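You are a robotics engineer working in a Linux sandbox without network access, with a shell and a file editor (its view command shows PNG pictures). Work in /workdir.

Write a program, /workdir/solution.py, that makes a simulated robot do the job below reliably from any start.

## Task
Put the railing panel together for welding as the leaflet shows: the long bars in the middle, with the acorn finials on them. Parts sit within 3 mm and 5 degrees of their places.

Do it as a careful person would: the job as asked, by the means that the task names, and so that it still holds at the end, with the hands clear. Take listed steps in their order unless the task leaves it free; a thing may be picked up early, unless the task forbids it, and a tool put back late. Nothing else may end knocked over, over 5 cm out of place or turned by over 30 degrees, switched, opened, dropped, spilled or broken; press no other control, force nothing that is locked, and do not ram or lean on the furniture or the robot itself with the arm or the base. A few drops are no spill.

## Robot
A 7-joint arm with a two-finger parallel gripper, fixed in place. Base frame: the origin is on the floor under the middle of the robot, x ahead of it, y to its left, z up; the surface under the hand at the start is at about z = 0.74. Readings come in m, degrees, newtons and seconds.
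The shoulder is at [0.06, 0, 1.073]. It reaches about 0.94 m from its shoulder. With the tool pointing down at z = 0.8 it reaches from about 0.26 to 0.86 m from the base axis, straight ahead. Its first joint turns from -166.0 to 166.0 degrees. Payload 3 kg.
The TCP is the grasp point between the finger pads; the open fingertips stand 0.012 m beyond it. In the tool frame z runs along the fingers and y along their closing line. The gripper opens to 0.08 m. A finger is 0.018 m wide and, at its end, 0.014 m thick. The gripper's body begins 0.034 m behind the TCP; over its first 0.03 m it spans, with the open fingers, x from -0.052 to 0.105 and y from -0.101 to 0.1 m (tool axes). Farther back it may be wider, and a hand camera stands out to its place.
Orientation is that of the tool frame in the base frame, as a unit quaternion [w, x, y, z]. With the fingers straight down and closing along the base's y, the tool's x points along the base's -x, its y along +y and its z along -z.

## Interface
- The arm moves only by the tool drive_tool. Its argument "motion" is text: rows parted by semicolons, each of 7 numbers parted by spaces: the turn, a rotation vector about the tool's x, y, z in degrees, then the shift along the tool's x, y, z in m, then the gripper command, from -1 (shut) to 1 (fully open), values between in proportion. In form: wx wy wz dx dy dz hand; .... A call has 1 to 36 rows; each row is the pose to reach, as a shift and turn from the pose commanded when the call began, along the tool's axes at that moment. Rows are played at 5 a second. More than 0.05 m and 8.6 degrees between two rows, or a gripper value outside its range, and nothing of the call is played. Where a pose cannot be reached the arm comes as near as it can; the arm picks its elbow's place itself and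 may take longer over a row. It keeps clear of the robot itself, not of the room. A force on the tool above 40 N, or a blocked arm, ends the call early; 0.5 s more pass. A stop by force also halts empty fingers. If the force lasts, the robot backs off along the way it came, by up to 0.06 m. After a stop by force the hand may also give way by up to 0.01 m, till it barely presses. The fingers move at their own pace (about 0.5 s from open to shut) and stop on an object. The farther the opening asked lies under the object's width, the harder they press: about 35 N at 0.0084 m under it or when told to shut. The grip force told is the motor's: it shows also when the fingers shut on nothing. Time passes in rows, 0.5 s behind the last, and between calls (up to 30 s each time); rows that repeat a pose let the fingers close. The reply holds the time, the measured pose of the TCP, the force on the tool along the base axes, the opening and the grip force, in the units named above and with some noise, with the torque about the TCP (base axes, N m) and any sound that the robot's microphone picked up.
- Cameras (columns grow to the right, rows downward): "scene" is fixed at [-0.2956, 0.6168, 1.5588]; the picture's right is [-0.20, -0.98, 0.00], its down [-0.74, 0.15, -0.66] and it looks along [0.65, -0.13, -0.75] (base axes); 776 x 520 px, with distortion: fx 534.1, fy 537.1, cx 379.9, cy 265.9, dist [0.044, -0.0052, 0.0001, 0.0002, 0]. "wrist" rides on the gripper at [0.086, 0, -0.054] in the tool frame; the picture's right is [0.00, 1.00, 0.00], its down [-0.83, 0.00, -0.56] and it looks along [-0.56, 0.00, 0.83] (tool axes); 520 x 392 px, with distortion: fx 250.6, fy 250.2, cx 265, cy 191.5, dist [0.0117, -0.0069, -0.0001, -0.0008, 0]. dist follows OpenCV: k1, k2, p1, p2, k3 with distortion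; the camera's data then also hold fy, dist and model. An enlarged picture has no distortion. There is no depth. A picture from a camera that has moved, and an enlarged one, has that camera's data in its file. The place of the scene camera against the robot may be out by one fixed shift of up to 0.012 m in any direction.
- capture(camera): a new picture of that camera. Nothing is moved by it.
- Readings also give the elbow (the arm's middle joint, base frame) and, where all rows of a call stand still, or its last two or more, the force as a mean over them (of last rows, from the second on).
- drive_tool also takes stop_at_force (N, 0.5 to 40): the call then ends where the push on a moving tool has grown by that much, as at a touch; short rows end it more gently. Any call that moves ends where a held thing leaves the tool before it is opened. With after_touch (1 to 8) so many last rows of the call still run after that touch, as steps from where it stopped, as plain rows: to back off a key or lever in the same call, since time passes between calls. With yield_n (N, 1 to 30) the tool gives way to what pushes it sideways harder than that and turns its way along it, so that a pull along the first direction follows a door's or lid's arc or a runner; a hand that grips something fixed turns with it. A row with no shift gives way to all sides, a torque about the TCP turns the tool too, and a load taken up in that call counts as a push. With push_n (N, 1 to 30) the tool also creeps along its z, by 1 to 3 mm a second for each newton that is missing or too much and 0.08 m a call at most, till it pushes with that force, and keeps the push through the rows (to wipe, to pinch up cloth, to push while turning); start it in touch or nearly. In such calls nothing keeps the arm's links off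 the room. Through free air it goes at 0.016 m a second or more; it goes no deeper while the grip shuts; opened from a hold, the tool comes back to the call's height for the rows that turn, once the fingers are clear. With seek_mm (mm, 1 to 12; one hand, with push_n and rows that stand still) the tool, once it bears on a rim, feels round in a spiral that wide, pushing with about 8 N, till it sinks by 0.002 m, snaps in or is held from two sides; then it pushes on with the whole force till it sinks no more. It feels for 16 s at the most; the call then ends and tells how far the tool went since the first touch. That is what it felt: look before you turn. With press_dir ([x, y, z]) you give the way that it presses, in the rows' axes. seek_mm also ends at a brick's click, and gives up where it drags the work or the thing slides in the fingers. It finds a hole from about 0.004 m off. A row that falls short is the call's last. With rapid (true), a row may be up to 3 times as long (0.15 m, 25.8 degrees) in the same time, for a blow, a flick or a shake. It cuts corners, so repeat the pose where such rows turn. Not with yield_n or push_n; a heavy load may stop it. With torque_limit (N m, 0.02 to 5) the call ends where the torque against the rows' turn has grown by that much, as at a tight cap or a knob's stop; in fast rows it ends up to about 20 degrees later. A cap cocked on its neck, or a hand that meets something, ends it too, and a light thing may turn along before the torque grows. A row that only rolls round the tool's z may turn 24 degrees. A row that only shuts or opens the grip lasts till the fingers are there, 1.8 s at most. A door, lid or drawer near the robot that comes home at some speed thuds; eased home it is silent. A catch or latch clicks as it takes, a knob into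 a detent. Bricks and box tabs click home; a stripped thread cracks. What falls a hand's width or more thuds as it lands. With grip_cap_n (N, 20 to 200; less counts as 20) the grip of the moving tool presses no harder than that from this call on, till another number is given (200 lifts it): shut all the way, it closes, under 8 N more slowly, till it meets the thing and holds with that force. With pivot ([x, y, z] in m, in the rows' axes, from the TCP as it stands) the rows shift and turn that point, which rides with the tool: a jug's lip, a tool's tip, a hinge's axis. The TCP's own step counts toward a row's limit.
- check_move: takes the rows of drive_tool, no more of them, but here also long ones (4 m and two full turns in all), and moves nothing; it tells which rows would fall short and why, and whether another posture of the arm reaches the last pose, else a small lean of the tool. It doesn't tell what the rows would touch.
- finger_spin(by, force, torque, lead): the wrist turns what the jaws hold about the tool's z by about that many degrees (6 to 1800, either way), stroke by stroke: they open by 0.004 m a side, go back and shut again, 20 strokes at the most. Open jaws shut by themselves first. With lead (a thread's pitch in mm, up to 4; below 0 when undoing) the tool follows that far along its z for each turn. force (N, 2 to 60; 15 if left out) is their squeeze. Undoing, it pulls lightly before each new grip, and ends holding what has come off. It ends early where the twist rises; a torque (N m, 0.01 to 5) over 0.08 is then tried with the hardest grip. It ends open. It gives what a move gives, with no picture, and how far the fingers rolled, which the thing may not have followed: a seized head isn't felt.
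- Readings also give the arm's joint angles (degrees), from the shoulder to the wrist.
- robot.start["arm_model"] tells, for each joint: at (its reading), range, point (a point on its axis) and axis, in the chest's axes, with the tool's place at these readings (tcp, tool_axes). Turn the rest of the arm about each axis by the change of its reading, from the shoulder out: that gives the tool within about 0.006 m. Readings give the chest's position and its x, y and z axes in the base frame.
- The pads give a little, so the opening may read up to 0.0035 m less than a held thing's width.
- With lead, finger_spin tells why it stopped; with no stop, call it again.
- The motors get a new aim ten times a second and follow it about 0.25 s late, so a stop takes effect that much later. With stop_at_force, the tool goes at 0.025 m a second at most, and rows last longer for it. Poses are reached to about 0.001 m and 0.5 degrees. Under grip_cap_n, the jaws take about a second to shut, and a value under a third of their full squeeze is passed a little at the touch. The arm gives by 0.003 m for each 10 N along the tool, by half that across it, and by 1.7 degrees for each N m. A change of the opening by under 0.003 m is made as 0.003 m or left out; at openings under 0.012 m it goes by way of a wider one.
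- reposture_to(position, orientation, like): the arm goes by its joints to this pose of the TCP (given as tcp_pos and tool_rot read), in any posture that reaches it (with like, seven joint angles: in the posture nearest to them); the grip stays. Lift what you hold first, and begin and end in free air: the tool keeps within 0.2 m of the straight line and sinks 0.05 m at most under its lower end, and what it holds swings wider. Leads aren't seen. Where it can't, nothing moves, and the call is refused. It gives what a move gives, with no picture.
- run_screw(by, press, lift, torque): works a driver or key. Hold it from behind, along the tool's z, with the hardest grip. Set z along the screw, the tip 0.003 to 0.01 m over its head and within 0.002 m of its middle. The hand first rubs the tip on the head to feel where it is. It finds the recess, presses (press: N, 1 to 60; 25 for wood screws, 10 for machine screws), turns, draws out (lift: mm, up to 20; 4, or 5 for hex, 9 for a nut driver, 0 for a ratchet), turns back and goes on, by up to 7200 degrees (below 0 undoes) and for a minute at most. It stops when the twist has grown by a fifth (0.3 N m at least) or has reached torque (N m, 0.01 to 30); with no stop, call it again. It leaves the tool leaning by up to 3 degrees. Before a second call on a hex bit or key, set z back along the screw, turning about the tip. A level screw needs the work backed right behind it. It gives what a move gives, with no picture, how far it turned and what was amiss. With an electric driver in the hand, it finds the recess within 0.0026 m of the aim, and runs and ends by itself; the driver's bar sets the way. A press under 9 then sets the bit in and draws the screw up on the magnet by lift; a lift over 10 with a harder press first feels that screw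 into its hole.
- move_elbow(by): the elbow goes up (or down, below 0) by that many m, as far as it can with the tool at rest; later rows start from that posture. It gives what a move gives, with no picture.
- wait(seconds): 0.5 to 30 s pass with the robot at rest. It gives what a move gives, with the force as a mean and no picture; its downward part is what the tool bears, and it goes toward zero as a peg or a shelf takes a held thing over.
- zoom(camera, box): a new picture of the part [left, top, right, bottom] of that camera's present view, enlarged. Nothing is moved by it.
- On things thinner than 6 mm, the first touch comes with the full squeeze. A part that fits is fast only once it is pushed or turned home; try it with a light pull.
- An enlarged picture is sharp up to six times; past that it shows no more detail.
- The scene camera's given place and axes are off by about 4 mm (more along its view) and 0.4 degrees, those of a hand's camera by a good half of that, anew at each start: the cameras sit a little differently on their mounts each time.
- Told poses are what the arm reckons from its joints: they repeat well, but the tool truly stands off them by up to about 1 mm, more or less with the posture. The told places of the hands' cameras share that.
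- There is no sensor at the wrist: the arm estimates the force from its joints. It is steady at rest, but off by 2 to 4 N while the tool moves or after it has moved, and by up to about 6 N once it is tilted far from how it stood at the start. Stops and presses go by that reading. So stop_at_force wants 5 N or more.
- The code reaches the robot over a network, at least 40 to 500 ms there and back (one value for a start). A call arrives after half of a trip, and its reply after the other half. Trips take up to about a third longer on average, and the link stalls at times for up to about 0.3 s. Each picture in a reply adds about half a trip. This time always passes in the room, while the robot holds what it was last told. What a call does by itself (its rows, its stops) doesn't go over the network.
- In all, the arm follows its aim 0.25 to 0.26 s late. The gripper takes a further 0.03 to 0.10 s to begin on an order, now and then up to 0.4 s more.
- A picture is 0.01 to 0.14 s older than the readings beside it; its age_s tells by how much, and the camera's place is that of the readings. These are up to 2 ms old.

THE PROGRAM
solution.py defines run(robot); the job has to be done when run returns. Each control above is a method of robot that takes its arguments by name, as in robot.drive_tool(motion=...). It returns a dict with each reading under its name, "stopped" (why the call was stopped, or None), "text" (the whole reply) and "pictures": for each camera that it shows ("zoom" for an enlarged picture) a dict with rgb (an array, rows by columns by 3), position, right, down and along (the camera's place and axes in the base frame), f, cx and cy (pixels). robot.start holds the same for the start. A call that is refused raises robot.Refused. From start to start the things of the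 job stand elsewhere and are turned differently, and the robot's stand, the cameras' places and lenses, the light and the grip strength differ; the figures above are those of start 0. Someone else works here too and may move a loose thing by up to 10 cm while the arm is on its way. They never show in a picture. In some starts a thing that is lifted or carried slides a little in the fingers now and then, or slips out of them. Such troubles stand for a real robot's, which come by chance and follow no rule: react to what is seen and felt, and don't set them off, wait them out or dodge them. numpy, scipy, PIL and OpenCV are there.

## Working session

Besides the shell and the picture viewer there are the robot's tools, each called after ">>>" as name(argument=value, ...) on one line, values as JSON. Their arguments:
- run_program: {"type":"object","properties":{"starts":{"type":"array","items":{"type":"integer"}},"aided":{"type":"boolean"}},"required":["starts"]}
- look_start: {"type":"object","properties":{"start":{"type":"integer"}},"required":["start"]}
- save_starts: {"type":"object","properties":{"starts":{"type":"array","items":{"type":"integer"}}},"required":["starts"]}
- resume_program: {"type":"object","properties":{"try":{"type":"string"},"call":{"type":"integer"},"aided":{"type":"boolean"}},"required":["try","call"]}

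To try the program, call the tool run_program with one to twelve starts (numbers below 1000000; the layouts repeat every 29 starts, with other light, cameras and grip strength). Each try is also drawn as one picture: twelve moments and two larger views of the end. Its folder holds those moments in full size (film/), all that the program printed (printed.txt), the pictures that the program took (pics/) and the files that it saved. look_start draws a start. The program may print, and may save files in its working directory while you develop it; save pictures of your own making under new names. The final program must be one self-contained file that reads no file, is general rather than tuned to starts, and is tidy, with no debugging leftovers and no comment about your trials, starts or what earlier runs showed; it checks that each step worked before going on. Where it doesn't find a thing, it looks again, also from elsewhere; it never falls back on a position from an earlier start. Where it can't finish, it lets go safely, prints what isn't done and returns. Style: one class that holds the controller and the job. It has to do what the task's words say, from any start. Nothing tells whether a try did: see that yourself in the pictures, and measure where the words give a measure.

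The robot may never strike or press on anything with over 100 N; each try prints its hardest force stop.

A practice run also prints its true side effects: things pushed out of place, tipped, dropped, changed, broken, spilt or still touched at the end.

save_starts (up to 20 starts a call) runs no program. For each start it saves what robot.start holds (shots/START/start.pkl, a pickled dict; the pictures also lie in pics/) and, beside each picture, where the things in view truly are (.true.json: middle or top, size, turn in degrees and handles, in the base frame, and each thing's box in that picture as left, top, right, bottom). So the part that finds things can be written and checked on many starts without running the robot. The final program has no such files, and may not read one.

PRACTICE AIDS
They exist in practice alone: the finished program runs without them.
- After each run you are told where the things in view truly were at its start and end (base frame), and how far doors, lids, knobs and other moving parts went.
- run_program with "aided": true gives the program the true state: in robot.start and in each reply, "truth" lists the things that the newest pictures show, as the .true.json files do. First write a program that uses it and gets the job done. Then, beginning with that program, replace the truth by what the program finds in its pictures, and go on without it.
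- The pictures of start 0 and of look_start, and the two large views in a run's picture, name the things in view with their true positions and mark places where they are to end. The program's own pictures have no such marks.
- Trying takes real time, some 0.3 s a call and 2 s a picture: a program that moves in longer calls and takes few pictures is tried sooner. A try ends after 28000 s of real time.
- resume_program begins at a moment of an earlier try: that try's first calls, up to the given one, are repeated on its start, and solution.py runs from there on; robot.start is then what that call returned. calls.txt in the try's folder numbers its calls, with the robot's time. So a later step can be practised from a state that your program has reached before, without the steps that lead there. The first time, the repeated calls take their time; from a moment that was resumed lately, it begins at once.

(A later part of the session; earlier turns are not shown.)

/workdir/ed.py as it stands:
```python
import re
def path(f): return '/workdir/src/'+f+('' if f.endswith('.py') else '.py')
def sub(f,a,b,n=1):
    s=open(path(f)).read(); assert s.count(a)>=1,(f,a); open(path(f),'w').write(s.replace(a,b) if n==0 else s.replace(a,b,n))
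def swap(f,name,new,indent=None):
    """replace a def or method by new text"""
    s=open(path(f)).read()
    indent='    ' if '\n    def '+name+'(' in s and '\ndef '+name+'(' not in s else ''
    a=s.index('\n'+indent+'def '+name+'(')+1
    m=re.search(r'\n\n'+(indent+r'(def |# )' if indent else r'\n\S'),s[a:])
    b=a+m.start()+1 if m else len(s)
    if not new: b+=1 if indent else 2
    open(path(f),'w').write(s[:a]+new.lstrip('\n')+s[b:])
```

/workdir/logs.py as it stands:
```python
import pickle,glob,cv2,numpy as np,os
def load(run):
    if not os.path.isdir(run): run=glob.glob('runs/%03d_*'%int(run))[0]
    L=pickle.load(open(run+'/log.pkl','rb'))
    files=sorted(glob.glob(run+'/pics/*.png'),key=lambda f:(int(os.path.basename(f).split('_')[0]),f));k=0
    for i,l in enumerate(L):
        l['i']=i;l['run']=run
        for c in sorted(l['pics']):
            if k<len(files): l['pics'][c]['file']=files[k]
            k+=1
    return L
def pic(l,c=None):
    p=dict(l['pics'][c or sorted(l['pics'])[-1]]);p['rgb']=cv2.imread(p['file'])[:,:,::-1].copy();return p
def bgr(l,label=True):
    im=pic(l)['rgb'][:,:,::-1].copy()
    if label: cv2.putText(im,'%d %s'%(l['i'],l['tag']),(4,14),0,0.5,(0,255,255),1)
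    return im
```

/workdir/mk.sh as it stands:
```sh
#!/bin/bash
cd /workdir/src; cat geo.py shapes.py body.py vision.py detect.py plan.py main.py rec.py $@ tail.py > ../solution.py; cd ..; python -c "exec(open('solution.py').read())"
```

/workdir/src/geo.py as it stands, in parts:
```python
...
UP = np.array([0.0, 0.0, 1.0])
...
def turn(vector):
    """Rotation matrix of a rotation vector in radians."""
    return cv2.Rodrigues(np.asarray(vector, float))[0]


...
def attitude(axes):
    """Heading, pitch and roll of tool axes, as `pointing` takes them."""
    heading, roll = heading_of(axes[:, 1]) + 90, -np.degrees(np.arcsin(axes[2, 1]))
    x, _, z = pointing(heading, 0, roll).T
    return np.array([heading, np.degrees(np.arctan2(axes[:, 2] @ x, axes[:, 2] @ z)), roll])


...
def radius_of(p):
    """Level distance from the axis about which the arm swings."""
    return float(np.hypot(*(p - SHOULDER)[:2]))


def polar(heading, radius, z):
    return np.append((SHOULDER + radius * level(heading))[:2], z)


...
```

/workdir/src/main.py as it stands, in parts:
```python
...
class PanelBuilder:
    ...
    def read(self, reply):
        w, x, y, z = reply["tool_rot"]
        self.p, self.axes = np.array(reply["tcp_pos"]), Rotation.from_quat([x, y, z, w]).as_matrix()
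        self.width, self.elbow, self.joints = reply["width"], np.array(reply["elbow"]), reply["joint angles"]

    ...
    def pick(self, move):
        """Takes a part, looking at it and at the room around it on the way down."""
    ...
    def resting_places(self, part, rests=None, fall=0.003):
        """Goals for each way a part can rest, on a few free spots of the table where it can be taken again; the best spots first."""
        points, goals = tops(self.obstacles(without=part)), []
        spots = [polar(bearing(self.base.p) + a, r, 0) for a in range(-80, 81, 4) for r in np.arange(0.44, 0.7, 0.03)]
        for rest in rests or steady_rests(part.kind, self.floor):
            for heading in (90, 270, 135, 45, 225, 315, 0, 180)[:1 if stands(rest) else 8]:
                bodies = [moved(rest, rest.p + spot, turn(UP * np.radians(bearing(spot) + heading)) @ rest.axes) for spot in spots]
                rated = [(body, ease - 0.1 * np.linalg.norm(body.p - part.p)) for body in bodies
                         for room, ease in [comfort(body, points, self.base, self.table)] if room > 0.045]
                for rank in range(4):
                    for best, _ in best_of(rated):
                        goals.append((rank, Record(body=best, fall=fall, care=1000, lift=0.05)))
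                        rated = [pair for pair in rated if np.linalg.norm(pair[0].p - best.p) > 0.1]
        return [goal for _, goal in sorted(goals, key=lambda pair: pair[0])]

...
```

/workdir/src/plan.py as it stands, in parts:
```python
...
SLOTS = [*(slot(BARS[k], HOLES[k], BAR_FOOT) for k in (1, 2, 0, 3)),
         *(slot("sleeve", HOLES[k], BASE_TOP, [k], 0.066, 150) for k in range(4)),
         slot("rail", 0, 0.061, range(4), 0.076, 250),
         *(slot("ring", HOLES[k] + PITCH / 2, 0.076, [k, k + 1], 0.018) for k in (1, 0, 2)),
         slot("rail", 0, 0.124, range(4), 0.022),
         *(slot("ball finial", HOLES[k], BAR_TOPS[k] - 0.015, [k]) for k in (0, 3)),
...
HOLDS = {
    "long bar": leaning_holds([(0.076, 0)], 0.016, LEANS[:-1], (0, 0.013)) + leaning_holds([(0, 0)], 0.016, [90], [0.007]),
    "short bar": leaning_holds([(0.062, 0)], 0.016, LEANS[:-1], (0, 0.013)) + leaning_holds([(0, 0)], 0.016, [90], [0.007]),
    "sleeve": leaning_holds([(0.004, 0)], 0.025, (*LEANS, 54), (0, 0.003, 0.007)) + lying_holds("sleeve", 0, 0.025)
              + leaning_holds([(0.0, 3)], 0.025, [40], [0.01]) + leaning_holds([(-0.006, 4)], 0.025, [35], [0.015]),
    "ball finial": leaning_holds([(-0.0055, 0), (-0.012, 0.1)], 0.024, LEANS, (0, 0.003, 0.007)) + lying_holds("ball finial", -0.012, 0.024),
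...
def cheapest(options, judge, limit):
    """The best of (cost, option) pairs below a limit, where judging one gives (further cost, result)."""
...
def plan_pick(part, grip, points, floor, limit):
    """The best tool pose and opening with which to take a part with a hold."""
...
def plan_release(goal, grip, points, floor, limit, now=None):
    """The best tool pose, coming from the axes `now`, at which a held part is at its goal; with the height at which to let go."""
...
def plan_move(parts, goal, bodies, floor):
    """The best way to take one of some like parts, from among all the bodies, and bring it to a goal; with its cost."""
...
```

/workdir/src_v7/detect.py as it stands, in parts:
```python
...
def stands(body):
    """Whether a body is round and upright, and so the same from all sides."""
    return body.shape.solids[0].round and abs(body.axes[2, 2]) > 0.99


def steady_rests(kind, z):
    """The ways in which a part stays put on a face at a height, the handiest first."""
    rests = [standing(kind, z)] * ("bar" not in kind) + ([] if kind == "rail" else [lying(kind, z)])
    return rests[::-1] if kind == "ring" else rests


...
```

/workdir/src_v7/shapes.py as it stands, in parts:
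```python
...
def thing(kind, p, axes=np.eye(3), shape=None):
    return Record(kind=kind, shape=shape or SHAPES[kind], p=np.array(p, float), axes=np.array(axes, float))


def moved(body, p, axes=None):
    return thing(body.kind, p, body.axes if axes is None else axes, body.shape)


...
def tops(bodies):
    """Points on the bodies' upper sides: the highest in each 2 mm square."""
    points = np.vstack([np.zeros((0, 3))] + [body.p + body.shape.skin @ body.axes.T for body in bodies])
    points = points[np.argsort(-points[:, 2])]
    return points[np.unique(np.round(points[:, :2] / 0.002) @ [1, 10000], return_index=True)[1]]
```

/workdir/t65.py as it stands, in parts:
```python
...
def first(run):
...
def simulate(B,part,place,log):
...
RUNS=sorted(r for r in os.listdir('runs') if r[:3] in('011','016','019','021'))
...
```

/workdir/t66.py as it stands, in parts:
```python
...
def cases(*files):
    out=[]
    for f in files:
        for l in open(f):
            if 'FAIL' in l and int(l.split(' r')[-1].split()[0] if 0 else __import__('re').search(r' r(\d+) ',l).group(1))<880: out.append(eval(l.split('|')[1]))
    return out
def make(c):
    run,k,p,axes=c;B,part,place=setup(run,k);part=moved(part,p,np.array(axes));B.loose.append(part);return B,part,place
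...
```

```bash
cd /workdir && cat > t69.py <<'E'
exec(open('vt.py').read())
import sys
def toppled(kind,r,h):
    rest=steady_rests(kind,.74)[1];return moved(rest,rest.p+polar(0,r,0),turn(UP*np.radians(h))@rest.axes)
def pickable(kind):
    out=[]
    for g in HOLDS[kind]:
        best=min(plan_pick(toppled(kind,.58,h),g,np.zeros((0,3)),.74,30)[0] for h in range(0,360 if kind!='ring' else 1,45))
        if best<np.inf: out.append((g.cost+best,g))
    return out
if __name__=='__main__':
  slots=[int(a) for a in sys.argv[1].split(',')];rs=[float(a) for a in sys.argv[2].split(',')]
  G={k:pickable(k) for k in {SLOTS[i].kind for i in slots}}
  for k in G:
    for r in (.46,.55,.62,.68):
      res=[]
      for h in (0,45,90,135,180)[:1 if k=='ring' else 5]:
        part=toppled(k,r,h);rest=steady_rests(k,.74)[0]
        c=min((plan_move([part],Record(body=moved(rest,rest.p+polar(20,r,0),turn(UP*np.radians(20+h2))@rest.axes),fall=.003,care=1000,lift=.05),[part],.74)[0] for h2 in (0,45,90,135)[:4 if k=='ring' else 1]));res.append(round(c))  if c<np.inf else res.append('X')
      print(k,'stand up at',r,res)
  rels=range(0,180,10)
  print(' '*22,*['%4d'%a for a in rels])
  for i in slots:
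    s=SLOTS[i]
    for r in rs:
      row=[]
      for rel in rels:
        base=thing('base',polar(0,r,.74),turn(UP*np.radians(rel)))
        seat=lambda s:thing(s.kind,base.p+base.axes@s.centre,base.axes@s.axes)
        pts=tops([base,*map(seat,SLOTS[:i])]);goal=Record(body=seat(s),fall=max(s.fall-.004,0),care=s.care,lift=s.entry+.02)
        c,m=cheapest(G[s.kind],lambda g,lim:plan_release(goal,g,pts,.74,lim),60)
        row.append('%4.0f'%c if m else '   X')
      print('%2d %-13s r%.2f'%(i,s.kind,r),*row,flush=True)
E
python t69.py 5,7,13,15 0.42,0.50,0.58,0.65 > o1.txt & python t69.py 9,11,14,16 0.42,0.5,0.58,0.65 > o2.txt; wait; cat o1.txt o2.txt
```

```text
sleeve stand up at 0.46 ['X', 'X', 'X', 'X', 'X']
sleeve stand up at 0.55 ['X', 'X', 'X', 'X', 'X']
sleeve stand up at 0.62 ['X', 'X', 'X', 'X', 'X']
sleeve stand up at 0.68 ['X', 'X', 'X', 'X', 'X']
ball finial stand up at 0.46 ['X', 'X', 'X', 'X', 'X']
ball finial stand up at 0.55 ['X', 'X', 'X', 'X', 'X']
ball finial stand up at 0.62 ['X', 'X', 'X', 'X', 'X']
ball finial stand up at 0.68 ['X', 'X', 'X', 'X', 'X']
acorn finial stand up at 0.46 ['X', 'X', 'X', 'X', 'X']
acorn finial stand up at 0.55 ['X', 'X', 'X', 'X', 'X']
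acorn finial stand up at 0.62 ['X', 'X', 'X', 'X', 'X']
acorn finial stand up at 0.68 ['X', 'X', 'X', 'X', 'X']
                          0   10   20   30   40   50   60   70   80   90  100  110  120  130  140  150  160  170
 5 sleeve        r0.42   17   17   16   16   16   16   16   16   16   16   17    X    X    X    X   17   17   17
 5 sleeve        r0.50   17   16   16   16   16   16   16   16   16   16   17    X    X    X    X   17   17   17
 5 sleeve        r0.58   17   16   16   16   16   16   16   18    X    X    X    X    X    X    X   17   17   17
 5 sleeve        r0.65   17   16   16   16   18    X    X    X    X    X    X    X    X    X   17   17   17   17
 7 sleeve        r0.42   16   16   16   16   16   16   16   16   16   16   16   16   17   17   17   17   17   17
 7 sleeve        r0.50   16   16   16   16   16   16   16   16   16   16   16   16   17   17   17   17   17   17
 7 sleeve        r0.58   16   16   16   18   21   21   21   21   21   21   19   17   17    X   18   18   17   17
 7 sleeve        r0.65   18   23   34   32   32   32    X    X    X   34   31   24   43   33   31   17   17   17
13 ball finial   r0.42   12   11   11   11   11   11   11   11   11   11   11   11   11   11   11   11   11   11
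13 ball finial   r0.50   12   12   11   11   11   11   11   11   11   11   11   11   11   11   11   11   11   11
13 ball finial   r0.58   12   12   11   11   11   11   11   11   11   11   11   11   11   11   11   11   11   11
13 ball finial   r0.65   12   12   11   11   11   11   11   11   11   11   11   11   11   11   11   11   11   11
15 acorn finial  r0.42   11   11   11   11   11   11   11   11   11   11   11   11   11   11   11   11   11   11
15 acorn finial  r0.50   11   11   11   11   11   11   11   11   11   11   11   11   11   11   11   11   11   11
15 acorn finial  r0.58   11   11   11   11   11   11   11   11   11   11   11   11   11   11   11   11   11   11
15 acorn finial  r0.65   11   11   11   11   11   11   11   11   11   11   12   12   11   11   11   12   12   12
acorn finial stand up at 0.46 ['X', 'X', 'X', 'X', 'X']
acorn finial stand up at 0.55 ['X', 'X', 'X', 'X', 'X']
acorn finial stand up at 0.62 ['X', 'X', 'X', 'X', 'X']
acorn finial stand up at 0.68 ['X', 'X', 'X', 'X', 'X']
ring stand up at 0.46 [13]
ring stand up at 0.55 [12]
ring stand up at 0.62 [13]
ring stand up at 0.68 [13]
ball finial stand up at 0.46 ['X', 'X', 'X', 'X', 'X']
ball finial stand up at 0.55 ['X', 'X', 'X', 'X', 'X']
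ball finial stand up at 0.62 ['X', 'X', 'X', 'X', 'X']
ball finial stand up at 0.68 ['X', 'X', 'X', 'X', 'X']
                          0   10   20   30   40   50   60   70   80   90  100  110  120  130  140  150  160  170
 9 ring          r0.42    X    X    X    X    X    X    X    X    X    X    X    X    X    X    X    X    X    X
 9 ring          r0.50    X    X    X    X    X    X    X    X    X    X    X    X    X    X    X    X    X    X
 9 ring          r0.58    X    X    X    X    X    X    X    X    X    X    X    X    X    X    X    X    X    X
 9 ring          r0.65    X    X    X    X    X    X    X    X    X    X    X    X    X    X    X    X    X    X
11 ring          r0.42    X    X    X    X    X    X    X    X    X    X    X    X    X    X    X    X    X    X
11 ring          r0.50    X    X    X    X    X    X    X    X    X    X    X    X    X    X    X    X    X    X
11 ring          r0.58    X    X    X    X    X    X    X    X    X    X    X    X    X    X    X    X    X    X
11 ring          r0.65    X    X    X    X    X    X    X    X    X    X    X    X    X    X    X    X    X    X
14 ball finial   r0.42   11   11   11   11   11   11   11   11   11   11   11   12   12   13   20   14   13   12
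14 ball finial   r0.50   11   11   11   11   11   11   11   11   11   11   11   12   12   13   13   13   12   12
14 ball finial   r0.58   11   11   11   12   11   11   12   12   11   11   11   12   12   13   13   12   12   12
14 ball finial   r0.65   12   12   12   13   13   20   20   20   20   20   19   14   13   13   13   12   12   12
16 acorn finial  r0.42   11   11   11   11   12   12   12   12   12   12   13   13   16   13   13   13   13   13
16 acorn finial  r0.50   11   11   11   11   12   12   12   12   12   12   13   13   16   13   13   13   13   13
16 acorn finial  r0.58   11   12   12   12   12   12   12   12   12   12   13   13   14   13   13   13   13   13
16 acorn finial  r0.65   12   12   12   12   13   15   16   20   19   18   17   17   14   13   13   13   13   13
```

```bash
cd /workdir && cat > t70.py <<'E'
from t69 import *
for k in ('sleeve','acorn finial'):
  for fall in (.01,.016,.022):
    for r in (.5,.6,.68):
      res=[]
      for h in (0,45,90,135,180):
        part=toppled(k,r,h);rest=steady_rests(k,.74)[0]
        c,m=plan_move([part],Record(body=moved(rest,rest.p+polar(20,r,0)),fall=fall,care=1000,lift=.05),[part],.74)
        res.append((round(c),round(attitude(m.pick[1])[1]),round(attitude(m.release.axes)[1]),round(m.release.rise*1e3)) if m else 'X')
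      print(k,fall,r,res)
E
python t70.py
```

```text
sleeve 0.01 0.5 ['X', 'X', 'X', 'X', 'X']
sleeve 0.01 0.6 ['X', 'X', 'X', 'X', 'X']
sleeve 0.01 0.68 ['X', 'X', 'X', 'X', 'X']
sleeve 0.016 0.5 [(31, 55, -35, 13), (31, 55, -35, 13), (32, 55, -35, 13), (31, 55, -35, 13), (31, 55, -35, 13)]
sleeve 0.016 0.6 ['X', (31, 55, -35, 13), (32, 55, -35, 13), (31, 55, -35, 13), 'X']
sleeve 0.016 0.68 ['X', (43, 55, -35, 13), (32, 55, -35, 13), (38, 55, -35, 13), 'X']
sleeve 0.022 0.5 [(31, 55, -35, 13), (31, 55, -35, 13), (32, 55, -35, 13), (31, 55, -35, 13), (31, 55, -35, 13)]
sleeve 0.022 0.6 ['X', (31, 55, -35, 13), (32, 55, -35, 13), (31, 55, -35, 13), 'X']
sleeve 0.022 0.68 ['X', (43, 55, -35, 13), (32, 55, -35, 13), (38, 55, -35, 13), 'X']
acorn finial 0.01 0.5 [(26, 55, -32, 8), (27, 55, -32, 8), (27, 55, -32, 8), (34, 55, -32, 8), 'X']
acorn finial 0.01 0.6 [(35, 55, -32, 8), (26, 55, -32, 8), (27, 55, -32, 8), (34, 55, -32, 8), 'X']
acorn finial 0.01 0.68 ['X', (34, 55, -32, 8), (27, 55, -32, 8), (34, 55, -32, 8), 'X']
acorn finial 0.016 0.5 [(26, 55, -32, 8), (27, 55, -32, 8), (27, 55, -32, 8), (34, 55, -32, 8), 'X']
acorn finial 0.016 0.6 [(35, 55, -32, 8), (26, 55, -32, 8), (27, 55, -32, 8), (34, 55, -32, 8), 'X']
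acorn finial 0.016 0.68 ['X', (34, 55, -32, 8), (27, 55, -32, 8), (34, 55, -32, 8), 'X']
acorn finial 0.022 0.5 [(26, 55, -32, 8), (27, 55, -32, 8), (27, 55, -32, 8), (34, 55, -32, 8), 'X']
acorn finial 0.022 0.6 [(35, 55, -32, 8), (26, 55, -32, 8), (27, 55, -32, 8), (34, 55, -32, 8), 'X']
acorn finial 0.022 0.68 [(35, -25, 62, 18), (34, 55, -32, 8), (27, 55, -32, 8), (34, 55, -32, 8), (53, -25, 62, 18)]
```

```bash
cd /workdir && python - <<'E'
from ed import *
sub('main','''        for rest in rests or steady_rests(part.kind, self.floor):
''','''        for rest in rests or steady_rests(part.kind, self.floor):
            drop = max(fall, 0.018 * (part.kind == "sleeve" and stands(rest)))
''')
sub('main','Record(body=best, fall=fall, care=1000, lift=0.05)','Record(body=best, fall=drop, care=1000, lift=0.05)')
sub('plan','''[k], 0.066, 150) for k in range(4)),''','''[k], 0.066, 150) for k in (1, 2, 0, 3)),''')
E
python - <<'E'
from t66 import *
C=cases('mc2.txt');B,part,place=make(C[6]);log=[];t=time.time();print(simulate(B,part,place,log),log,time.time()-t)
E
python t65.py 3 450 fall > mc3.txt & python t65.py 4 450 fall > mc4.txt; wait; for f in mc3.txt mc4.txt; do echo $f $(grep -c OK $f) $(grep -c FAIL $f) $(grep -c "\[\]" $f); grep FAIL $f | cut -d'|' -f1; done
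```

```text
True ['slee>z0.0 r680', 'slee>z1.0 r680'] 53.251652240753174
mc3.txt 66 7 46
019_start89 FAIL ring r867 z1.0 near 47 leaflet ['NO PUSH'] 7s 
016_start94 FAIL ring r903 z1.0 near 98 tray ['NO PUSH'] 7s 
021_start19 FAIL acorn finial r426 z1.0 near 3 base ['NO PUSH'] 9s 
019_start25 FAIL ball finial r576 z1.0 near 3 base ['NO PUSH'] 12s 
011_start39 FAIL acorn finial r473 z1.0 near 17 base ['NO PUSH'] 12s 
021_start19 FAIL sleeve r432 z0.0 near 17 base ['NO PUSH'] 11s 
021_start19 FAIL acorn finial r560 z0.1 near 8 base ['NO PUSH'] 7s 
mc4.txt 88 6 58
021_start19 FAIL acorn finial r453 z1.0 near 9 base ['NO PUSH'] 10s 
021_start19 FAIL acorn finial r465 z0.1 near 11 base ['NO PUSH'] 7s 
011_start38 FAIL acorn finial r487 z1.0 near 3 base ['NO PUSH'] 11s 
019_start95 FAIL sleeve r799 z1.0 near 11 base ['NO PUSH'] 6s 
019_start95 FAIL ring r914 z1.0 near 63 rail ['NO PUSH'] 6s 
019_start27 FAIL ring r565 z1.0 near 12 ball finial ['ball>z1.0 r680', 'NO PUSH'] 23s 
```

```bash
cd /workdir && cat > t71.py <<'E'
from t65 import *
import re
for run in RUNS:
    T=open(f'runs/{run}/out.txt').read().split('\n');B=first(run)
    for i,l in enumerate(T):
        if l.startswith('Setback') and not re.search('cannot get|no spot',l):
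            prev=[t for t in T[:i] if ' pick ' in t][-1:]
            nxt=[t for t in T[i:] if (' pick ' in t or ' push ' in t)][:1]
            def pos(t):
                m=re.search(r'(pick|push) ([a-z ]+) \[\s*([-\d.]+)\s+([-\d.]+)\s+([-\d.]+)\s*\] z\[.*, ([-\d.]+)\]',t);p=np.array([float(m.group(k)) for k in (3,4,5)])/1e3
                q=(p-B.base.p)@B.base.axes*1e3
                return '%s %s r%.0f (%.0f,%.0f,%.0f) z%s'%(m.group(1),m.group(2),radius_of(p)*1e3,*q,m.group(6))
            print(run,l[9:60],'|',pos(prev[0]) if prev else '','->',pos(nxt[0]) if nxt else '')
E
python t71.py
```

```text
011_start37 the sleeve is not where it was. | pick sleeve r587 (-8,275,12) z1.0 -> pick sleeve r653 (58,286,12) z1.0
011_start37 something new lies next to the ring. | pick ring r772 (-229,-415,24) z0.0 -> pick ring r772 (-229,-415,24) z0.0
011_start37 something new lies next to the ring. | pick ring r772 (-229,-415,24) z0.0 -> pick ring r772 (-229,-415,24) z0.0
011_start37 something new lies next to the ring. | pick ring r772 (-229,-415,24) z0.0 -> pick ring r772 (-229,-415,24) z0.0
011_start37 something new lies next to the ring. | pick ring r772 (-229,-415,24) z0.0 -> pick ring r772 (-229,-415,24) z0.0
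011_start37 the ring slipped out of the fingers. | pick ring r680 (85,264,24) z0.0 -> pick ring r692 (96,223,10) z1.0
011_start38 the ring slipped out of the fingers. | pick ring r879 (-13,-535,24) z0.0 -> 
011_start38 no ring is to be seen. | pick ring r879 (-13,-535,24) z0.0 -> 
011_start38 no ring is to be seen. | pick ring r879 (-13,-535,24) z0.0 -> 
011_start38 no ring is to be seen. | pick ring r879 (-13,-535,24) z0.0 -> 
011_start38 no ring is to be seen. | pick ring r879 (-13,-535,24) z0.0 -> 
011_start38 no ring is to be seen. | pick ring r879 (-13,-535,24) z0.0 -> 
011_start38 no ring is to be seen. | pick ring r879 (-13,-535,24) z0.0 -> 
011_start38 no ring is to be seen. | pick ring r879 (-13,-535,24) z0.0 -> 
011_start39 no ring is to be seen. | pick ring r769 (203,-226,24) z0.0 -> pick ring r423 (-132,-126,24) z0.0
011_start39 the acorn finial is not seen at its place. | pick acorn finial r725 (125,415,24) z1.0 -> pick acorn finial r735 (179,322,24) z1.0
011_start40 something new lies next to the long bar. | pick long bar r651 (361,-102,94) z1.0 -> pick long bar r651 (361,-102,94) z1.0
011_start40 something new lies next to the long bar. | pick long bar r651 (361,-102,94) z1.0 -> pick long bar r651 (361,-102,94) z1.0
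011_start40 something new lies next to the long bar. | pick long bar r651 (361,-102,94) z1.0 -> pick long bar r651 (361,-102,94) z1.0
011_start40 something new lies next to the rail. | pick rail r578 (-239,-20,8) z1.0 -> pick rail r578 (-239,-20,8) z1.0
011_start40 something new lies next to the rail. | pick rail r578 (-239,-20,8) z1.0 -> pick rail r578 (-239,-20,8) z1.0
011_start40 something new lies next to the rail. | pick rail r578 (-239,-20,8) z1.0 -> pick rail r578 (-239,-20,8) z1.0
011_start40 something new lies next to the rail. | pick rail r578 (-239,-20,8) z1.0 -> pick rail r578 (-239,-20,8) z1.0
011_start40 something new lies next to the ring. | pick ring r571 (-428,178,24) z0.0 -> pick ring r571 (-428,178,24) z0.0
011_start40 something new lies next to the ring. | pick ring r571 (-428,178,24) z0.0 -> pick ring r571 (-428,178,24) z0.0
011_start40 something new lies next to the ring. | pick ring r571 (-428,178,24) z0.0 -> pick ring r571 (-428,178,24) z0.0
011_start40 something new lies next to the ring. | pick ring r571 (-428,178,24) z0.0 -> pick ring r571 (-428,178,24) z0.0
011_start42 the ball finial is not where it was. | pick ball finial r663 (220,-257,24) z1.0 -> pick ball finial r649 (161,-249,24) z1.0
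011_start42 the acorn finial slipped out of the fingers. | pick acorn finial r547 (316,-113,25) z1.0 -> pick acorn finial r582 (255,-168,13) z0.05
011_start43 the ring slipped out of the fingers. | pick ring r467 (-247,-134,24) z0.0 -> pick ring r479 (-249,-146,24) z0.0
016_start88 the sleeve slipped out of the fingers. | pick sleeve r458 (-274,101,13) z1.0 -> pick sleeve r695 (-29,248,13) z1.0
016_start91 the rail is not where it was. | pick rail r666 (-227,-147,8) z1.0 -> pick rail r681 (-46,-199,8) z1.0
016_start94 the sleeve is not where it was. | pick sleeve r459 (13,324,13) z1.0 -> pick sleeve r452 (-16,377,13) z1.0
016_start94 the ring is not where it was. | pick ring r597 (2,-239,24) z0.0 -> pick ring r619 (-7,-278,24) z0.0
016_start96 the ring slipped out of the fingers. | pick ring r680 (85,-238,24) z0.0 -> pick ring r625 (83,-163,24) z0.0
016_start98 the ball finial slipped out of the fingers. | pick ball finial r610 (326,-74,24) z1.0 -> pick ball finial r551 (229,-50,14) z0.06
016_start99 the sleeve is not where it was. | pick sleeve r798 (354,-149,12) z1.0 -> pick sleeve r826 (332,-197,12) z1.0
019_start100 the rail is not where it was. | pick rail r567 (-273,-9,8) z1.0 -> push rail r632 (-305,-69,8) z1.0
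019_start25 the sleeve slipped out of the fingers. | pick sleeve r544 (-84,225,12) z1.0 -> pick sleeve r638 (41,183,12) z1.0
019_start25 the ring slipped out of the fingers. | pick ring r568 (8,-153,24) z0.0 -> pick ring r565 (4,-156,24) z0.0
019_start25 the rail slipped out of the fingers. | pick rail r616 (44,-209,7) z1.0 -> pick rail r615 (44,-209,7) z1.0
019_start26 the sleeve does not hold still in the fingers. | pick sleeve r459 (-203,287,12) z1.0 -> pick sleeve r500 (-215,-242,12) z1.0
019_start26 the sleeve is not where it was. | pick sleeve r736 (120,188,12) z1.0 -> pick sleeve r801 (191,149,12) z1.0
019_start89 the short bar slipped out of the fingers. | pick short bar r596 (132,430,80) z1.0 -> pick short bar r658 (127,63,32) z-0.33
019_start89 the short bar slipped out of the fingers. | pick short bar r658 (127,63,32) z-0.33 -> pick short bar r522 (56,279,76) z1.0
019_start89 no short bar is to be seen. | pick short bar r658 (127,63,32) z-0.33 -> pick short bar r522 (56,279,76) z1.0
019_start89 no short bar is to be seen. | pick short bar r658 (127,63,32) z-0.33 -> pick short bar r522 (56,279,76) z1.0
019_start89 no short bar is to be seen. | pick short bar r658 (127,63,32) z-0.33 -> pick short bar r522 (56,279,76) z1.0
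019_start89 the rail slipped out of the fingers. | pick rail r611 (-81,-119,7) z1.0 -> pick rail r704 (94,-74,15) z0.0
019_start95 the short bar slipped out of the fingers. | pick short bar r689 (79,407,80) z1.0 -> pick short bar r688 (79,406,80) z1.0
019_start95 the sleeve is not where it was. | pick sleeve r762 (138,477,12) z1.0 -> pick sleeve r800 (152,555,12) z1.0
021_start15 the long bar slipped out of the fingers. | pick long bar r602 (187,400,93) z1.0 -> pick long bar r687 (278,355,93) z1.0
021_start15 the sleeve slipped out of the fingers. | pick sleeve r543 (122,187,12) z1.0 -> pick sleeve r576 (165,248,12) z1.0
021_start15 the hand has no room to set the ring in. | pick ring r748 (-182,-406,23) z0.0 -> pick ring r527 (117,261,23) z0.0
021_start15 the hand has no room to set the acorn finial in. | pick acorn finial r707 (262,82,24) z1.0 -> 
021_start16 the short bar slipped out of the fingers. | pick short bar r673 (359,47,80) z1.0 -> pick short bar r672 (359,48,80) z1.0
021_start16 the sleeve is not where it was. | pick sleeve r691 (-24,-170,12) z1.0 -> pick sleeve r640 (15,-110,12) z1.0
021_start19 something new lies next to the sleeve. | pick sleeve r824 (143,-383,13) z1.0 -> pick sleeve r824 (143,-383,13) z1.0
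```

```bash
cd /workdir && ./mk.sh
```

```text
(no output)
```

>>> run_program(starts=[20,21,22,23,24,45,46,48])

```text
start 20: the program ran to its end; ended at 976 s after 500 calls; force stops 0; side effects: none; picture: runs/025_start20/film.png
truly, at the start (base frame, m): railing base middle [0.529, -0.079, 0.758], turned -25.0 degrees; short round bar middle [0.435, 0.355, 0.82], turned -90.0 degrees; spacer sleeve middle [0.588, 0.073, 0.752], turned -176.0 degrees; ball finial middle [0.753, 0.29, 0.763], turned -135.0 degrees; long round bar middle [0.585, 0.355, 0.834], turned -90.0 degrees; spacer sleeve middle [0.354, 0.183, 0.752], turned -98.0 degrees; acorn finial middle [0.611, 0.219, 0.764], turned 156.0 degrees; long round bar middle [0.485, 0.355, 0.834], turned -90.0 degrees; spacer sleeve middle [0.48, 0.184, 0.752], turned 173.0 degrees; acorn finial middle [0.772, 0.222, 0.764], turned -109.0 degrees; short round bar middle [0.535, 0.355, 0.82], turned -90.0 degrees; spacer sleeve middle [0.336, -0.013, 0.752], turned -69.0 degrees; ball finial middle [0.674, 0.1, 0.763], turned -7.0 degrees; drilled rail middle [0.539, -0.537, 0.747], turned 10.0 degrees; drilled rail middle [0.642, -0.296, 0.747], turned 179.0 degrees; tube ring middle [0.318, -0.419, 0.764], turned -142.0 degrees
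truly, at the end (base frame, m): railing base middle [0.529, -0.079, 0.758], turned -25.0 degrees; short round bar middle [0.618, -0.121, 0.825], turned -160.0 degrees; spacer sleeve middle [0.439, -0.037, 0.788], turned 143.0 degrees; ball finial middle [0.618, -0.12, 0.909], turned -130.0 degrees; long round bar middle [0.499, -0.065, 0.838], turned -130.0 degrees; spacer sleeve middle [0.559, -0.093, 0.788], turned -59.0 degrees; acorn finial middle [0.56, -0.093, 0.938], turned 161.0 degrees; long round bar middle [0.559, -0.093, 0.839], turned -129.0 degrees; spacer sleeve middle [0.499, -0.065, 0.788], turned -158.0 degrees; acorn finial middle [0.499, -0.064, 0.938], turned -104.0 degrees; short round bar middle [0.439, -0.037, 0.824], turned -160.0 degrees; spacer sleeve middle [0.618, -0.121, 0.788], turned 170.0 degrees; ball finial middle [0.44, -0.036, 0.909], turned -2.0 degrees; drilled rail middle [0.529, -0.078, 0.808], turned -25.0 degrees; drilled rail middle [0.529, -0.078, 0.872], turned 155.0 degrees; tube ring middle [0.53, -0.08, 0.84], turned -25.0 degrees
Setback: the rail slipped out of the fingers.

start 21: the program ran to its end; ended at 1011 s after 540 calls; force stops 0; side effects: none; picture: runs/025_start21/film.png
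truly, at the start (base frame, m): railing base middle [0.504, 0.226, 0.758], turned -48.0 degrees; short round bar middle [0.198, 0.488, 0.82], turned -45.0 degrees; spacer sleeve middle [0.194, 0.577, 0.752], turned 169.0 degrees; ball finial middle [0.332, 0.562, 0.763], turned -80.0 degrees; long round bar middle [0.304, 0.594, 0.834], turned -45.0 degrees; spacer sleeve middle [0.526, 0.361, 0.752], turned 11.0 degrees; acorn finial middle [0.591, 0.348, 0.764], turned -147.0 degrees; long round bar middle [0.233, 0.523, 0.834], turned -45.0 degrees; spacer sleeve middle [0.223, 0.323, 0.752], turned -83.0 degrees; acorn finial middle [0.388, 0.59, 0.764], turned -95.0 degrees; short round bar middle [0.269, 0.559, 0.82], turned -45.0 degrees; spacer sleeve middle [0.362, 0.412, 0.752], turned -63.0 degrees; ball finial middle [0.636, 0.295, 0.763], turned -179.0 degrees; drilled rail middle [0.5, 0.078, 0.747], turned -49.0 degrees; drilled rail middle [0.675, -0.133, 0.747], turned 117.0 degrees; tube ring middle [0.888, -0.093, 0.764], turned 9.0 degrees
truly, at the end (base frame, m): railing base middle [0.504, 0.226, 0.758], turned -48.0 degrees; short round bar middle [0.438, 0.299, 0.824], turned -48.0 degrees; ball finial middle [0.572, 0.152, 0.909], turned -82.0 degrees; long round bar middle [0.482, 0.25, 0.838], turned -48.0 degrees; spacer sleeve middle [0.438, 0.298, 0.788], turned -52.0 degrees; acorn finial middle [0.482, 0.249, 0.938], turned -149.0 degrees; long round bar middle [0.527, 0.201, 0.838], turned -48.0 degrees; spacer sleeve middle [0.526, 0.202, 0.788], turned -100.0 degrees; acorn finial middle [0.527, 0.2, 0.938], turned -98.0 degrees; short round bar middle [0.571, 0.152, 0.825], turned -47.0 degrees; spacer sleeve middle [0.482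, 0.25, 0.788], turned -81.0 degrees; ball finial middle [0.438, 0.298, 0.909], turned 164.0 degrees; drilled rail middle [0.505, 0.225, 0.808], turned 132.0 degrees; drilled rail middle [0.505, 0.225, 0.872], turned 132.0 degrees; tube ring middle [0.547, 0.176, 0.84], turned -48.0 degrees; tube ring middle [0.459, 0.274, 0.84], turned -46.0 degrees
Setback: something new lies next to the rail.
Setback: the acorn finial is not where it was.

start 22: the program ran to its end; ended at 966 s after 554 calls; force stops 0; side effects: none; picture: runs/025_start22/film.png
truly, at the start (base frame, m): railing base middle [0.426, 0.425, 0.758], turned -42.0 degrees; short round bar middle [0.092, 0.665, 0.82], turned -45.0 degrees; spacer sleeve middle [0.369, 0.637, 0.752], turned 75.0 degrees; ball finial middle [0.578, 0.506, 0.763], turned -137.0 degrees; long round bar middle [0.198, 0.771, 0.834], turned -45.0 degrees; spacer sleeve middle [0.455, 0.642, 0.752], turned -23.0 degrees; acorn finial middle [0.643, 0.409, 0.764], turned -167.0 degrees; long round bar middle [0.127, 0.7, 0.834], turned -45.0 degrees; spacer sleeve middle [0.057, 0.755, 0.752], turned 100.0 degrees; acorn finial middle [0.312, 0.609, 0.764], turned 19.0 degrees; short round bar middle [0.163, 0.735, 0.82], turned -45.0 degrees; spacer sleeve middle [0.041, 0.568, 0.752], turned -86.0 degrees; ball finial middle [0.303, 0.7, 0.763], turned -82.0 degrees; drilled rail middle [0.56, 0.069, 0.747], turned -68.0 degrees; drilled rail middle [0.308, 0.322, 0.747], turned -47.0 degrees; tube ring middle [0.781, 0.391, 0.764], turned -47.0 degrees
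truly, at the end (base frame, m): railing base middle [0.426, 0.425, 0.758], turned -42.0 degrees; short round bar middle [0.501, 0.359, 0.824], turned -42.0 degrees; spacer sleeve middle [0.501, 0.359, 0.788], turned 154.0 degrees; ball finial middle [0.353, 0.49, 0.909], turned -119.0 degrees; long round bar middle [0.402, 0.447, 0.839], turned -42.0 degrees; spacer sleeve middle [0.352, 0.491, 0.788], turned -127.0 degrees; acorn finial middle [0.403, 0.446, 0.938], turned -118.0 degrees; long round bar middle [0.451, 0.403, 0.839], turned -42.0 degrees; acorn finial middle [0.452, 0.403, 0.938], turned 25.0 degrees; short round bar middle [0.353, 0.491, 0.824], turned -42.0 degrees; spacer sleeve middle [0.451, 0.403, 0.788], turned 156.0 degrees; ball finial middle [0.501, 0.359, 0.909], turned -79.0 degrees; drilled rail middle [0.428, 0.425, 0.872], turned -42.0 degrees; drilled rail middle [0.426, 0.425, 0.808], turned -42.0 degrees; tube ring middle [0.377, 0.468, 0.84], turned 138.0 degrees; tube ring middle [0.477, 0.381, 0.84], turned -41.0 degrees
Setback: the sleeve does not hold still in the fingers.
Setback: the fingers did not close on the rail.

start 23: the program ran to its end; ended at 957 s after 514 calls; force stops 0; side effects: none; picture: runs/025_start23/film.png
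truly, at the start (base frame, m): railing base middle [0.485, 0.352, 0.758], turned 130.0 degrees; short round bar middle [0.127, 0.559, 0.82], turned -45.0 degrees; spacer sleeve middle [0.299, 0.481, 0.752], turned 89.0 degrees; ball finial middle [0.104, 0.65, 0.763], turned 23.0 degrees; long round bar middle [0.233, 0.665, 0.834], turned -45.0 degrees; spacer sleeve middle [0.262, 0.323, 0.752], turned 88.0 degrees; acorn finial middle [0.453, 0.541, 0.764], turned 21.0 degrees; long round bar middle [0.163, 0.594, 0.834], turned -45.0 degrees; spacer sleeve middle [0.388, 0.66, 0.752], turned 151.0 degrees; acorn finial middle [0.364, 0.613, 0.764], turned 9.0 degrees; short round bar middle [0.198, 0.629, 0.82], turned -45.0 degrees; spacer sleeve middle [0.171, 0.374, 0.752], turned 91.0 degrees; ball finial middle [0.627, 0.371, 0.763], turned -126.0 degrees; drilled rail middle [0.68, 0.217, 0.747], turned 42.0 degrees; drilled rail middle [0.508, 0.116, 0.747], turned 131.0 degrees; tube ring middle [0.85, 0.051, 0.764], turned -15.0 degrees
truly, at the end (base frame, m): railing base middle [0.485, 0.352, 0.758], turned 130.0 degrees; short round bar middle [0.551, 0.277, 0.825], turned -50.0 degrees; spacer sleeve middle [0.464, 0.377, 0.788], turned 55.0 degrees; ball finial middle [0.552, 0.276, 0.909], turned 18.0 degrees; long round bar middle [0.508, 0.326, 0.839], turned -50.0 degrees; spacer sleeve middle [0.55, 0.276, 0.788], turned 39.0 degrees; acorn finial middle [0.466, 0.375, 0.938], turned 61.0 degrees; long round bar middle [0.465, 0.376, 0.839], turned -49.0 degrees; spacer sleeve middle [0.421, 0.427, 0.788], turned 72.0 degrees; acorn finial middle [0.509, 0.325, 0.938], turned 5.0 degrees; short round bar middle [0.421, 0.427, 0.825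], turned -50.0 degrees; spacer sleeve middle [0.507, 0.327, 0.788], turned 56.0 degrees; ball finial middle [0.422, 0.425, 0.909], turned -101.0 degrees; drilled rail middle [0.487, 0.35, 0.872], turned 131.0 degrees; drilled rail middle [0.443, 0.402, 0.808], turned 131.0 degrees; tube ring middle [0.443, 0.401, 0.84], turned 131.0 degrees
The ball finial sits a little off its place.

start 24: the program ran to its end; ended at 844 s after 473 calls; force stops 0; side effects: none; picture: runs/025_start24/film.png
truly, at the start (base frame, m): railing base middle [0.445, -0.019, 0.758], turned -152.0 degrees; short round bar middle [0.435, 0.305, 0.82], turned -90.0 degrees; spacer sleeve middle [0.641, 0.212, 0.752], turned 66.0 degrees; ball finial middle [0.732, 0.248, 0.763], turned -126.0 degrees; long round bar middle [0.585, 0.305, 0.834], turned -90.0 degrees; spacer sleeve middle [0.457, 0.138, 0.752], turned -8.0 degrees; acorn finial middle [0.64, 0.097, 0.764], turned 55.0 degrees; long round bar middle [0.485, 0.305, 0.834], turned -90.0 degrees; spacer sleeve middle [0.53, 0.193, 0.752], turned -180.0 degrees; acorn finial middle [0.675, 0.02, 0.764], turned -60.0 degrees; short round bar middle [0.535, 0.305, 0.82], turned -90.0 degrees; spacer sleeve middle [0.373, 0.327, 0.752], turned 162.0 degrees; ball finial middle [0.634, -0.09, 0.763], turned 129.0 degrees; drilled rail middle [0.488, -0.216, 0.747], turned -2.0 degrees; drilled rail middle [0.489, -0.305, 0.747], turned 173.0 degrees; tube ring middle [0.664, -0.263, 0.764], turned 122.0 degrees
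truly, at the end (base frame, m): railing base middle [0.445, -0.019, 0.758], turned -152.0 degrees; short round bar middle [0.533, 0.027, 0.824], turned -107.0 degrees; spacer sleeve middle [0.533, 0.026, 0.788], turned 3.0 degrees; ball finial middle [0.357, -0.065, 0.909], turned -108.0 degrees; long round bar middle [0.416, -0.035, 0.838], turned -122.0 degrees; spacer sleeve middle [0.475, -0.004, 0.788], turned -99.0 degrees; acorn finial middle [0.475, -0.004, 0.938], turned 52.0 degrees; long round bar middle [0.474, -0.004, 0.838], turned -121.0 degrees; spacer sleeve middle [0.416, -0.034, 0.788], turned 148.0 degrees; acorn finial middle [0.416, -0.035, 0.938], turned -62.0 degrees; short round bar middle [0.357, -0.065, 0.824], turned -94.0 degrees; spacer sleeve middle [0.358, -0.065, 0.788], turned -36.0 degrees; ball finial middle [0.533, 0.027, 0.909], turned 127.0 degrees; drilled rail middle [0.446, -0.019, 0.872], turned 28.0 degrees; drilled rail middle [0.445, -0.019, 0.808], turned -152.0 degrees; tube ring middle [0.386, -0.049, 0.84], turned 23.0 degrees

start 45: the program ran to its end; ended at 1028 s after 512 calls; force stops 0; side effects: none; picture: runs/025_start45/film.png
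truly, at the start (base frame, m): railing base middle [0.408, 0.399, 0.758], turned 125.0 degrees; short round bar middle [0.163, 0.665, 0.82], turned -45.0 degrees; spacer sleeve middle [0.415, 0.759, 0.752], turned -33.0 degrees; ball finial middle [0.306, 0.603, 0.763], turned 71.0 degrees; long round bar middle [0.269, 0.771, 0.834], turned -45.0 degrees; spacer sleeve middle [0.166, 0.842, 0.752], turned 49.0 degrees; acorn finial middle [0.595, 0.533, 0.764], turned -140.0 degrees; long round bar middle [0.198, 0.7, 0.834], turned -45.0 degrees; spacer sleeve middle [0.561, 0.477, 0.752], turned 87.0 degrees; acorn finial middle [0.341, 0.67, 0.764], turned -115.0 degrees; short round bar middle [0.233, 0.735, 0.82], turned -45.0 degrees; spacer sleeve middle [0.258, 0.57, 0.752], turned 101.0 degrees; ball finial middle [0.494, 0.596, 0.763], turned -108.0 degrees; drilled rail middle [0.568, 0.235, 0.747], turned 33.0 degrees; drilled rail middle [0.73, 0.264, 0.747], turned 55.0 degrees; tube ring middle [0.871, 0.194, 0.764], turned 170.0 degrees
truly, at the end (base frame, m): railing base middle [0.408, 0.399, 0.758], turned 125.0 degrees; short round bar middle [0.465, 0.318, 0.824], turned -54.0 degrees; spacer sleeve middle [0.465, 0.318, 0.788], turned 152.0 degrees; ball finial middle [0.466, 0.317, 0.909], turned 92.0 degrees; long round bar middle [0.389, 0.426, 0.838], turned -42.0 degrees; spacer sleeve middle [0.352, 0.479, 0.788], turned -66.0 degrees; acorn finial middle [0.39, 0.426, 0.938], turned -148.0 degrees; long round bar middle [0.428, 0.371, 0.838], turned -42.0 degrees; spacer sleeve middle [0.389, 0.426, 0.788], turned 162.0 degrees; acorn finial middle [0.428, 0.371, 0.938], turned -109.0 degrees; short round bar middle [0.351,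 0.479, 0.824], turned -54.0 degrees; spacer sleeve middle [0.428, 0.371, 0.788], turned -33.0 degrees; ball finial middle [0.351, 0.48, 0.909], turned -117.0 degrees; drilled rail middle [0.409, 0.398, 0.872], turned 125.0 degrees; drilled rail middle [0.409, 0.399, 0.808], turned 125.0 degrees; tube ring middle [0.446, 0.345, 0.84], turned 125.0 degrees
Setback: the acorn finial is not where it was.

start 46: the program ran to its end; ended at 331 s after 183 calls; force stops 0; side effects: rail sleeve3 is still touched; picture: runs/025_start46/film.png
truly, at the start (base frame, m): railing base middle [0.509, 0.435, 0.758], turned 154.0 degrees; short round bar middle [0.127, 0.629, 0.82], turned -45.0 degrees; spacer sleeve middle [0.088, 0.558, 0.752], turned -60.0 degrees; ball finial middle [0.068, 0.681, 0.763], turned 132.0 degrees; long round bar middle [0.233, 0.735, 0.834], turned -45.0 degrees; spacer sleeve middle [0.21, 0.55, 0.752], turned -65.0 degrees; acorn finial middle [0.17, 0.787, 0.764], turned -62.0 degrees; long round bar middle [0.163, 0.665, 0.834], turned -45.0 degrees; spacer sleeve middle [0.317, 0.687, 0.752], turned 127.0 degrees; acorn finial middle [0.474, 0.705, 0.764], turned 57.0 degrees; short round bar middle [0.198, 0.7, 0.82], turned -45.0 degrees; spacer sleeve middle [0.271, 0.344, 0.752], turned 90.0 degrees; ball finial middle [0.385, 0.745, 0.763], turned -100.0 degrees; drilled rail middle [0.439, 0.26, 0.747], turned 133.0 degrees; drilled rail middle [0.624, 0.21, 0.747], turned 44.0 degrees; tube ring middle [0.732, 0.366, 0.764], turned -142.0 degrees
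truly, at the end (base frame, m): railing base middle [0.509, 0.435, 0.758], turned 154.0 degrees; short round bar middle [0.419, 0.478, 0.824], turned -26.0 degrees; spacer sleeve middle [0.088, 0.558, 0.752], turned -60.0 degrees; ball finial middle [0.068, 0.681, 0.763], turned 132.0 degrees; long round bar middle [0.479, 0.45, 0.838], turned -41.0 degrees; spacer sleeve middle [0.21, 0.55, 0.752], turned -65.0 degrees; acorn finial middle [0.17, 0.787, 0.764], turned -62.0 degrees; long round bar middle [0.538, 0.421, 0.838], turned -41.0 degrees; spacer sleeve middle [0.317, 0.687, 0.752], turned 127.0 degrees; acorn finial middle [0.474, 0.705, 0.764], turned 57.0 degrees; short round bar middle [0.598, 0.392, 0.824], turned -25.0 degrees; spacer sleeve middle [0.531, 0.425, 1.044], turned 80.0 degrees; ball finial middle [0.385, 0.745, 0.763], turned -100.0 degrees; drilled rail middle [0.439, 0.26, 0.747], turned 133.0 degrees; drilled rail middle [0.624, 0.21, 0.747], turned 44.0 degrees; tube ring middle [0.732, 0.366, 0.764], turned -142.0 degrees
Setback: the arm was stopped on its way.
Setback: the arm was stopped on its way.
Setback: the arm was stopped on its way.
Setback: the arm was stopped on its way.
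Setback: the arm was stopped on its way.
Setback: the arm was stopped on its way.
Setback: the arm was stopped on its way.
Setback: the arm was stopped on its way.
Setback: the arm was stopped on its way.
Setback: the arm was stopped on its way.
Setback: the arm was stopped on its way.
Not done: sleeve, sleeve, sleeve, sleeve, rail, ring, ring, ring, rail, ball finial, ball finial, acorn finial, acorn finial

start 48: the program ran to its end; ended at 1444 s after 641 calls; force stops 0; side effects: none; picture: runs/025_start48/film.png
truly, at the start (base frame, m): railing base middle [0.465, 0.286, 0.758], turned 154.0 degrees; short round bar middle [0.233, 0.523, 0.82], turned -45.0 degrees; spacer sleeve middle [0.392, 0.731, 0.752], turned -63.0 degrees; ball finial middle [0.636, 0.46, 0.763], turned -9.0 degrees; long round bar middle [0.339, 0.629, 0.834], turned -45.0 degrees; spacer sleeve middle [0.199, 0.427, 0.752], turned -57.0 degrees; acorn finial middle [0.608, 0.41, 0.764], turned 139.0 degrees; long round bar middle [0.269, 0.559, 0.834], turned -45.0 degrees; spacer sleeve middle [0.507, 0.693, 0.752], turned -36.0 degrees; acorn finial middle [0.457, 0.72, 0.764], turned 150.0 degrees; short round bar middle [0.304, 0.594, 0.82], turned -45.0 degrees; spacer sleeve middle [0.402, 0.642, 0.752], turned 26.0 degrees; ball finial middle [0.426, 0.583, 0.763], turned -150.0 degrees; drilled rail middle [0.74, 0.185, 0.747], turned 43.0 degrees; drilled rail middle [0.818, -0.059, 0.747], turned 45.0 degrees; tube ring middle [0.602, 0.012, 0.764], turned -137.0 degrees
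truly, at the end (base frame, m): railing base middle [0.465, 0.286, 0.758], turned 154.0 degrees; short round bar middle [0.377, 0.33, 0.824], turned -27.0 degrees; spacer sleeve middle [0.436, 0.3, 0.788], turned 151.0 degrees; ball finial middle [0.377, 0.33, 0.909], turned -21.0 degrees; long round bar middle [0.436, 0.301, 0.838], turned -40.0 degrees; spacer sleeve middle [0.494, 0.272, 0.788], turned -160.0 degrees; acorn finial middle [0.495, 0.271, 0.938], turned 144.0 degrees; long round bar middle [0.495, 0.271, 0.838], turned -41.0 degrees; spacer sleeve middle [0.377, 0.329, 0.788], turned -123.0 degrees; acorn finial middle [0.436, 0.301, 0.938], turned 78.0 degrees; short round bar middle [0.554, 0.242, 0.824], turned -116.0 degrees; spacer sleeve middle [0.554, 0.242, 0.788], turned -136.0 degrees; ball finial middle [0.555, 0.242, 0.909], turned -161.0 degrees; drilled rail middle [0.466, 0.285, 0.808], turned -26.0 degrees; drilled rail middle [0.465, 0.286, 0.872], turned -26.0 degrees; tube ring middle [0.406, 0.317, 0.84], turned -26.0 degrees
Setback: the sleeve does not hold still in the fingers.
Setback: the sleeve does not hold still in the fingers.
```

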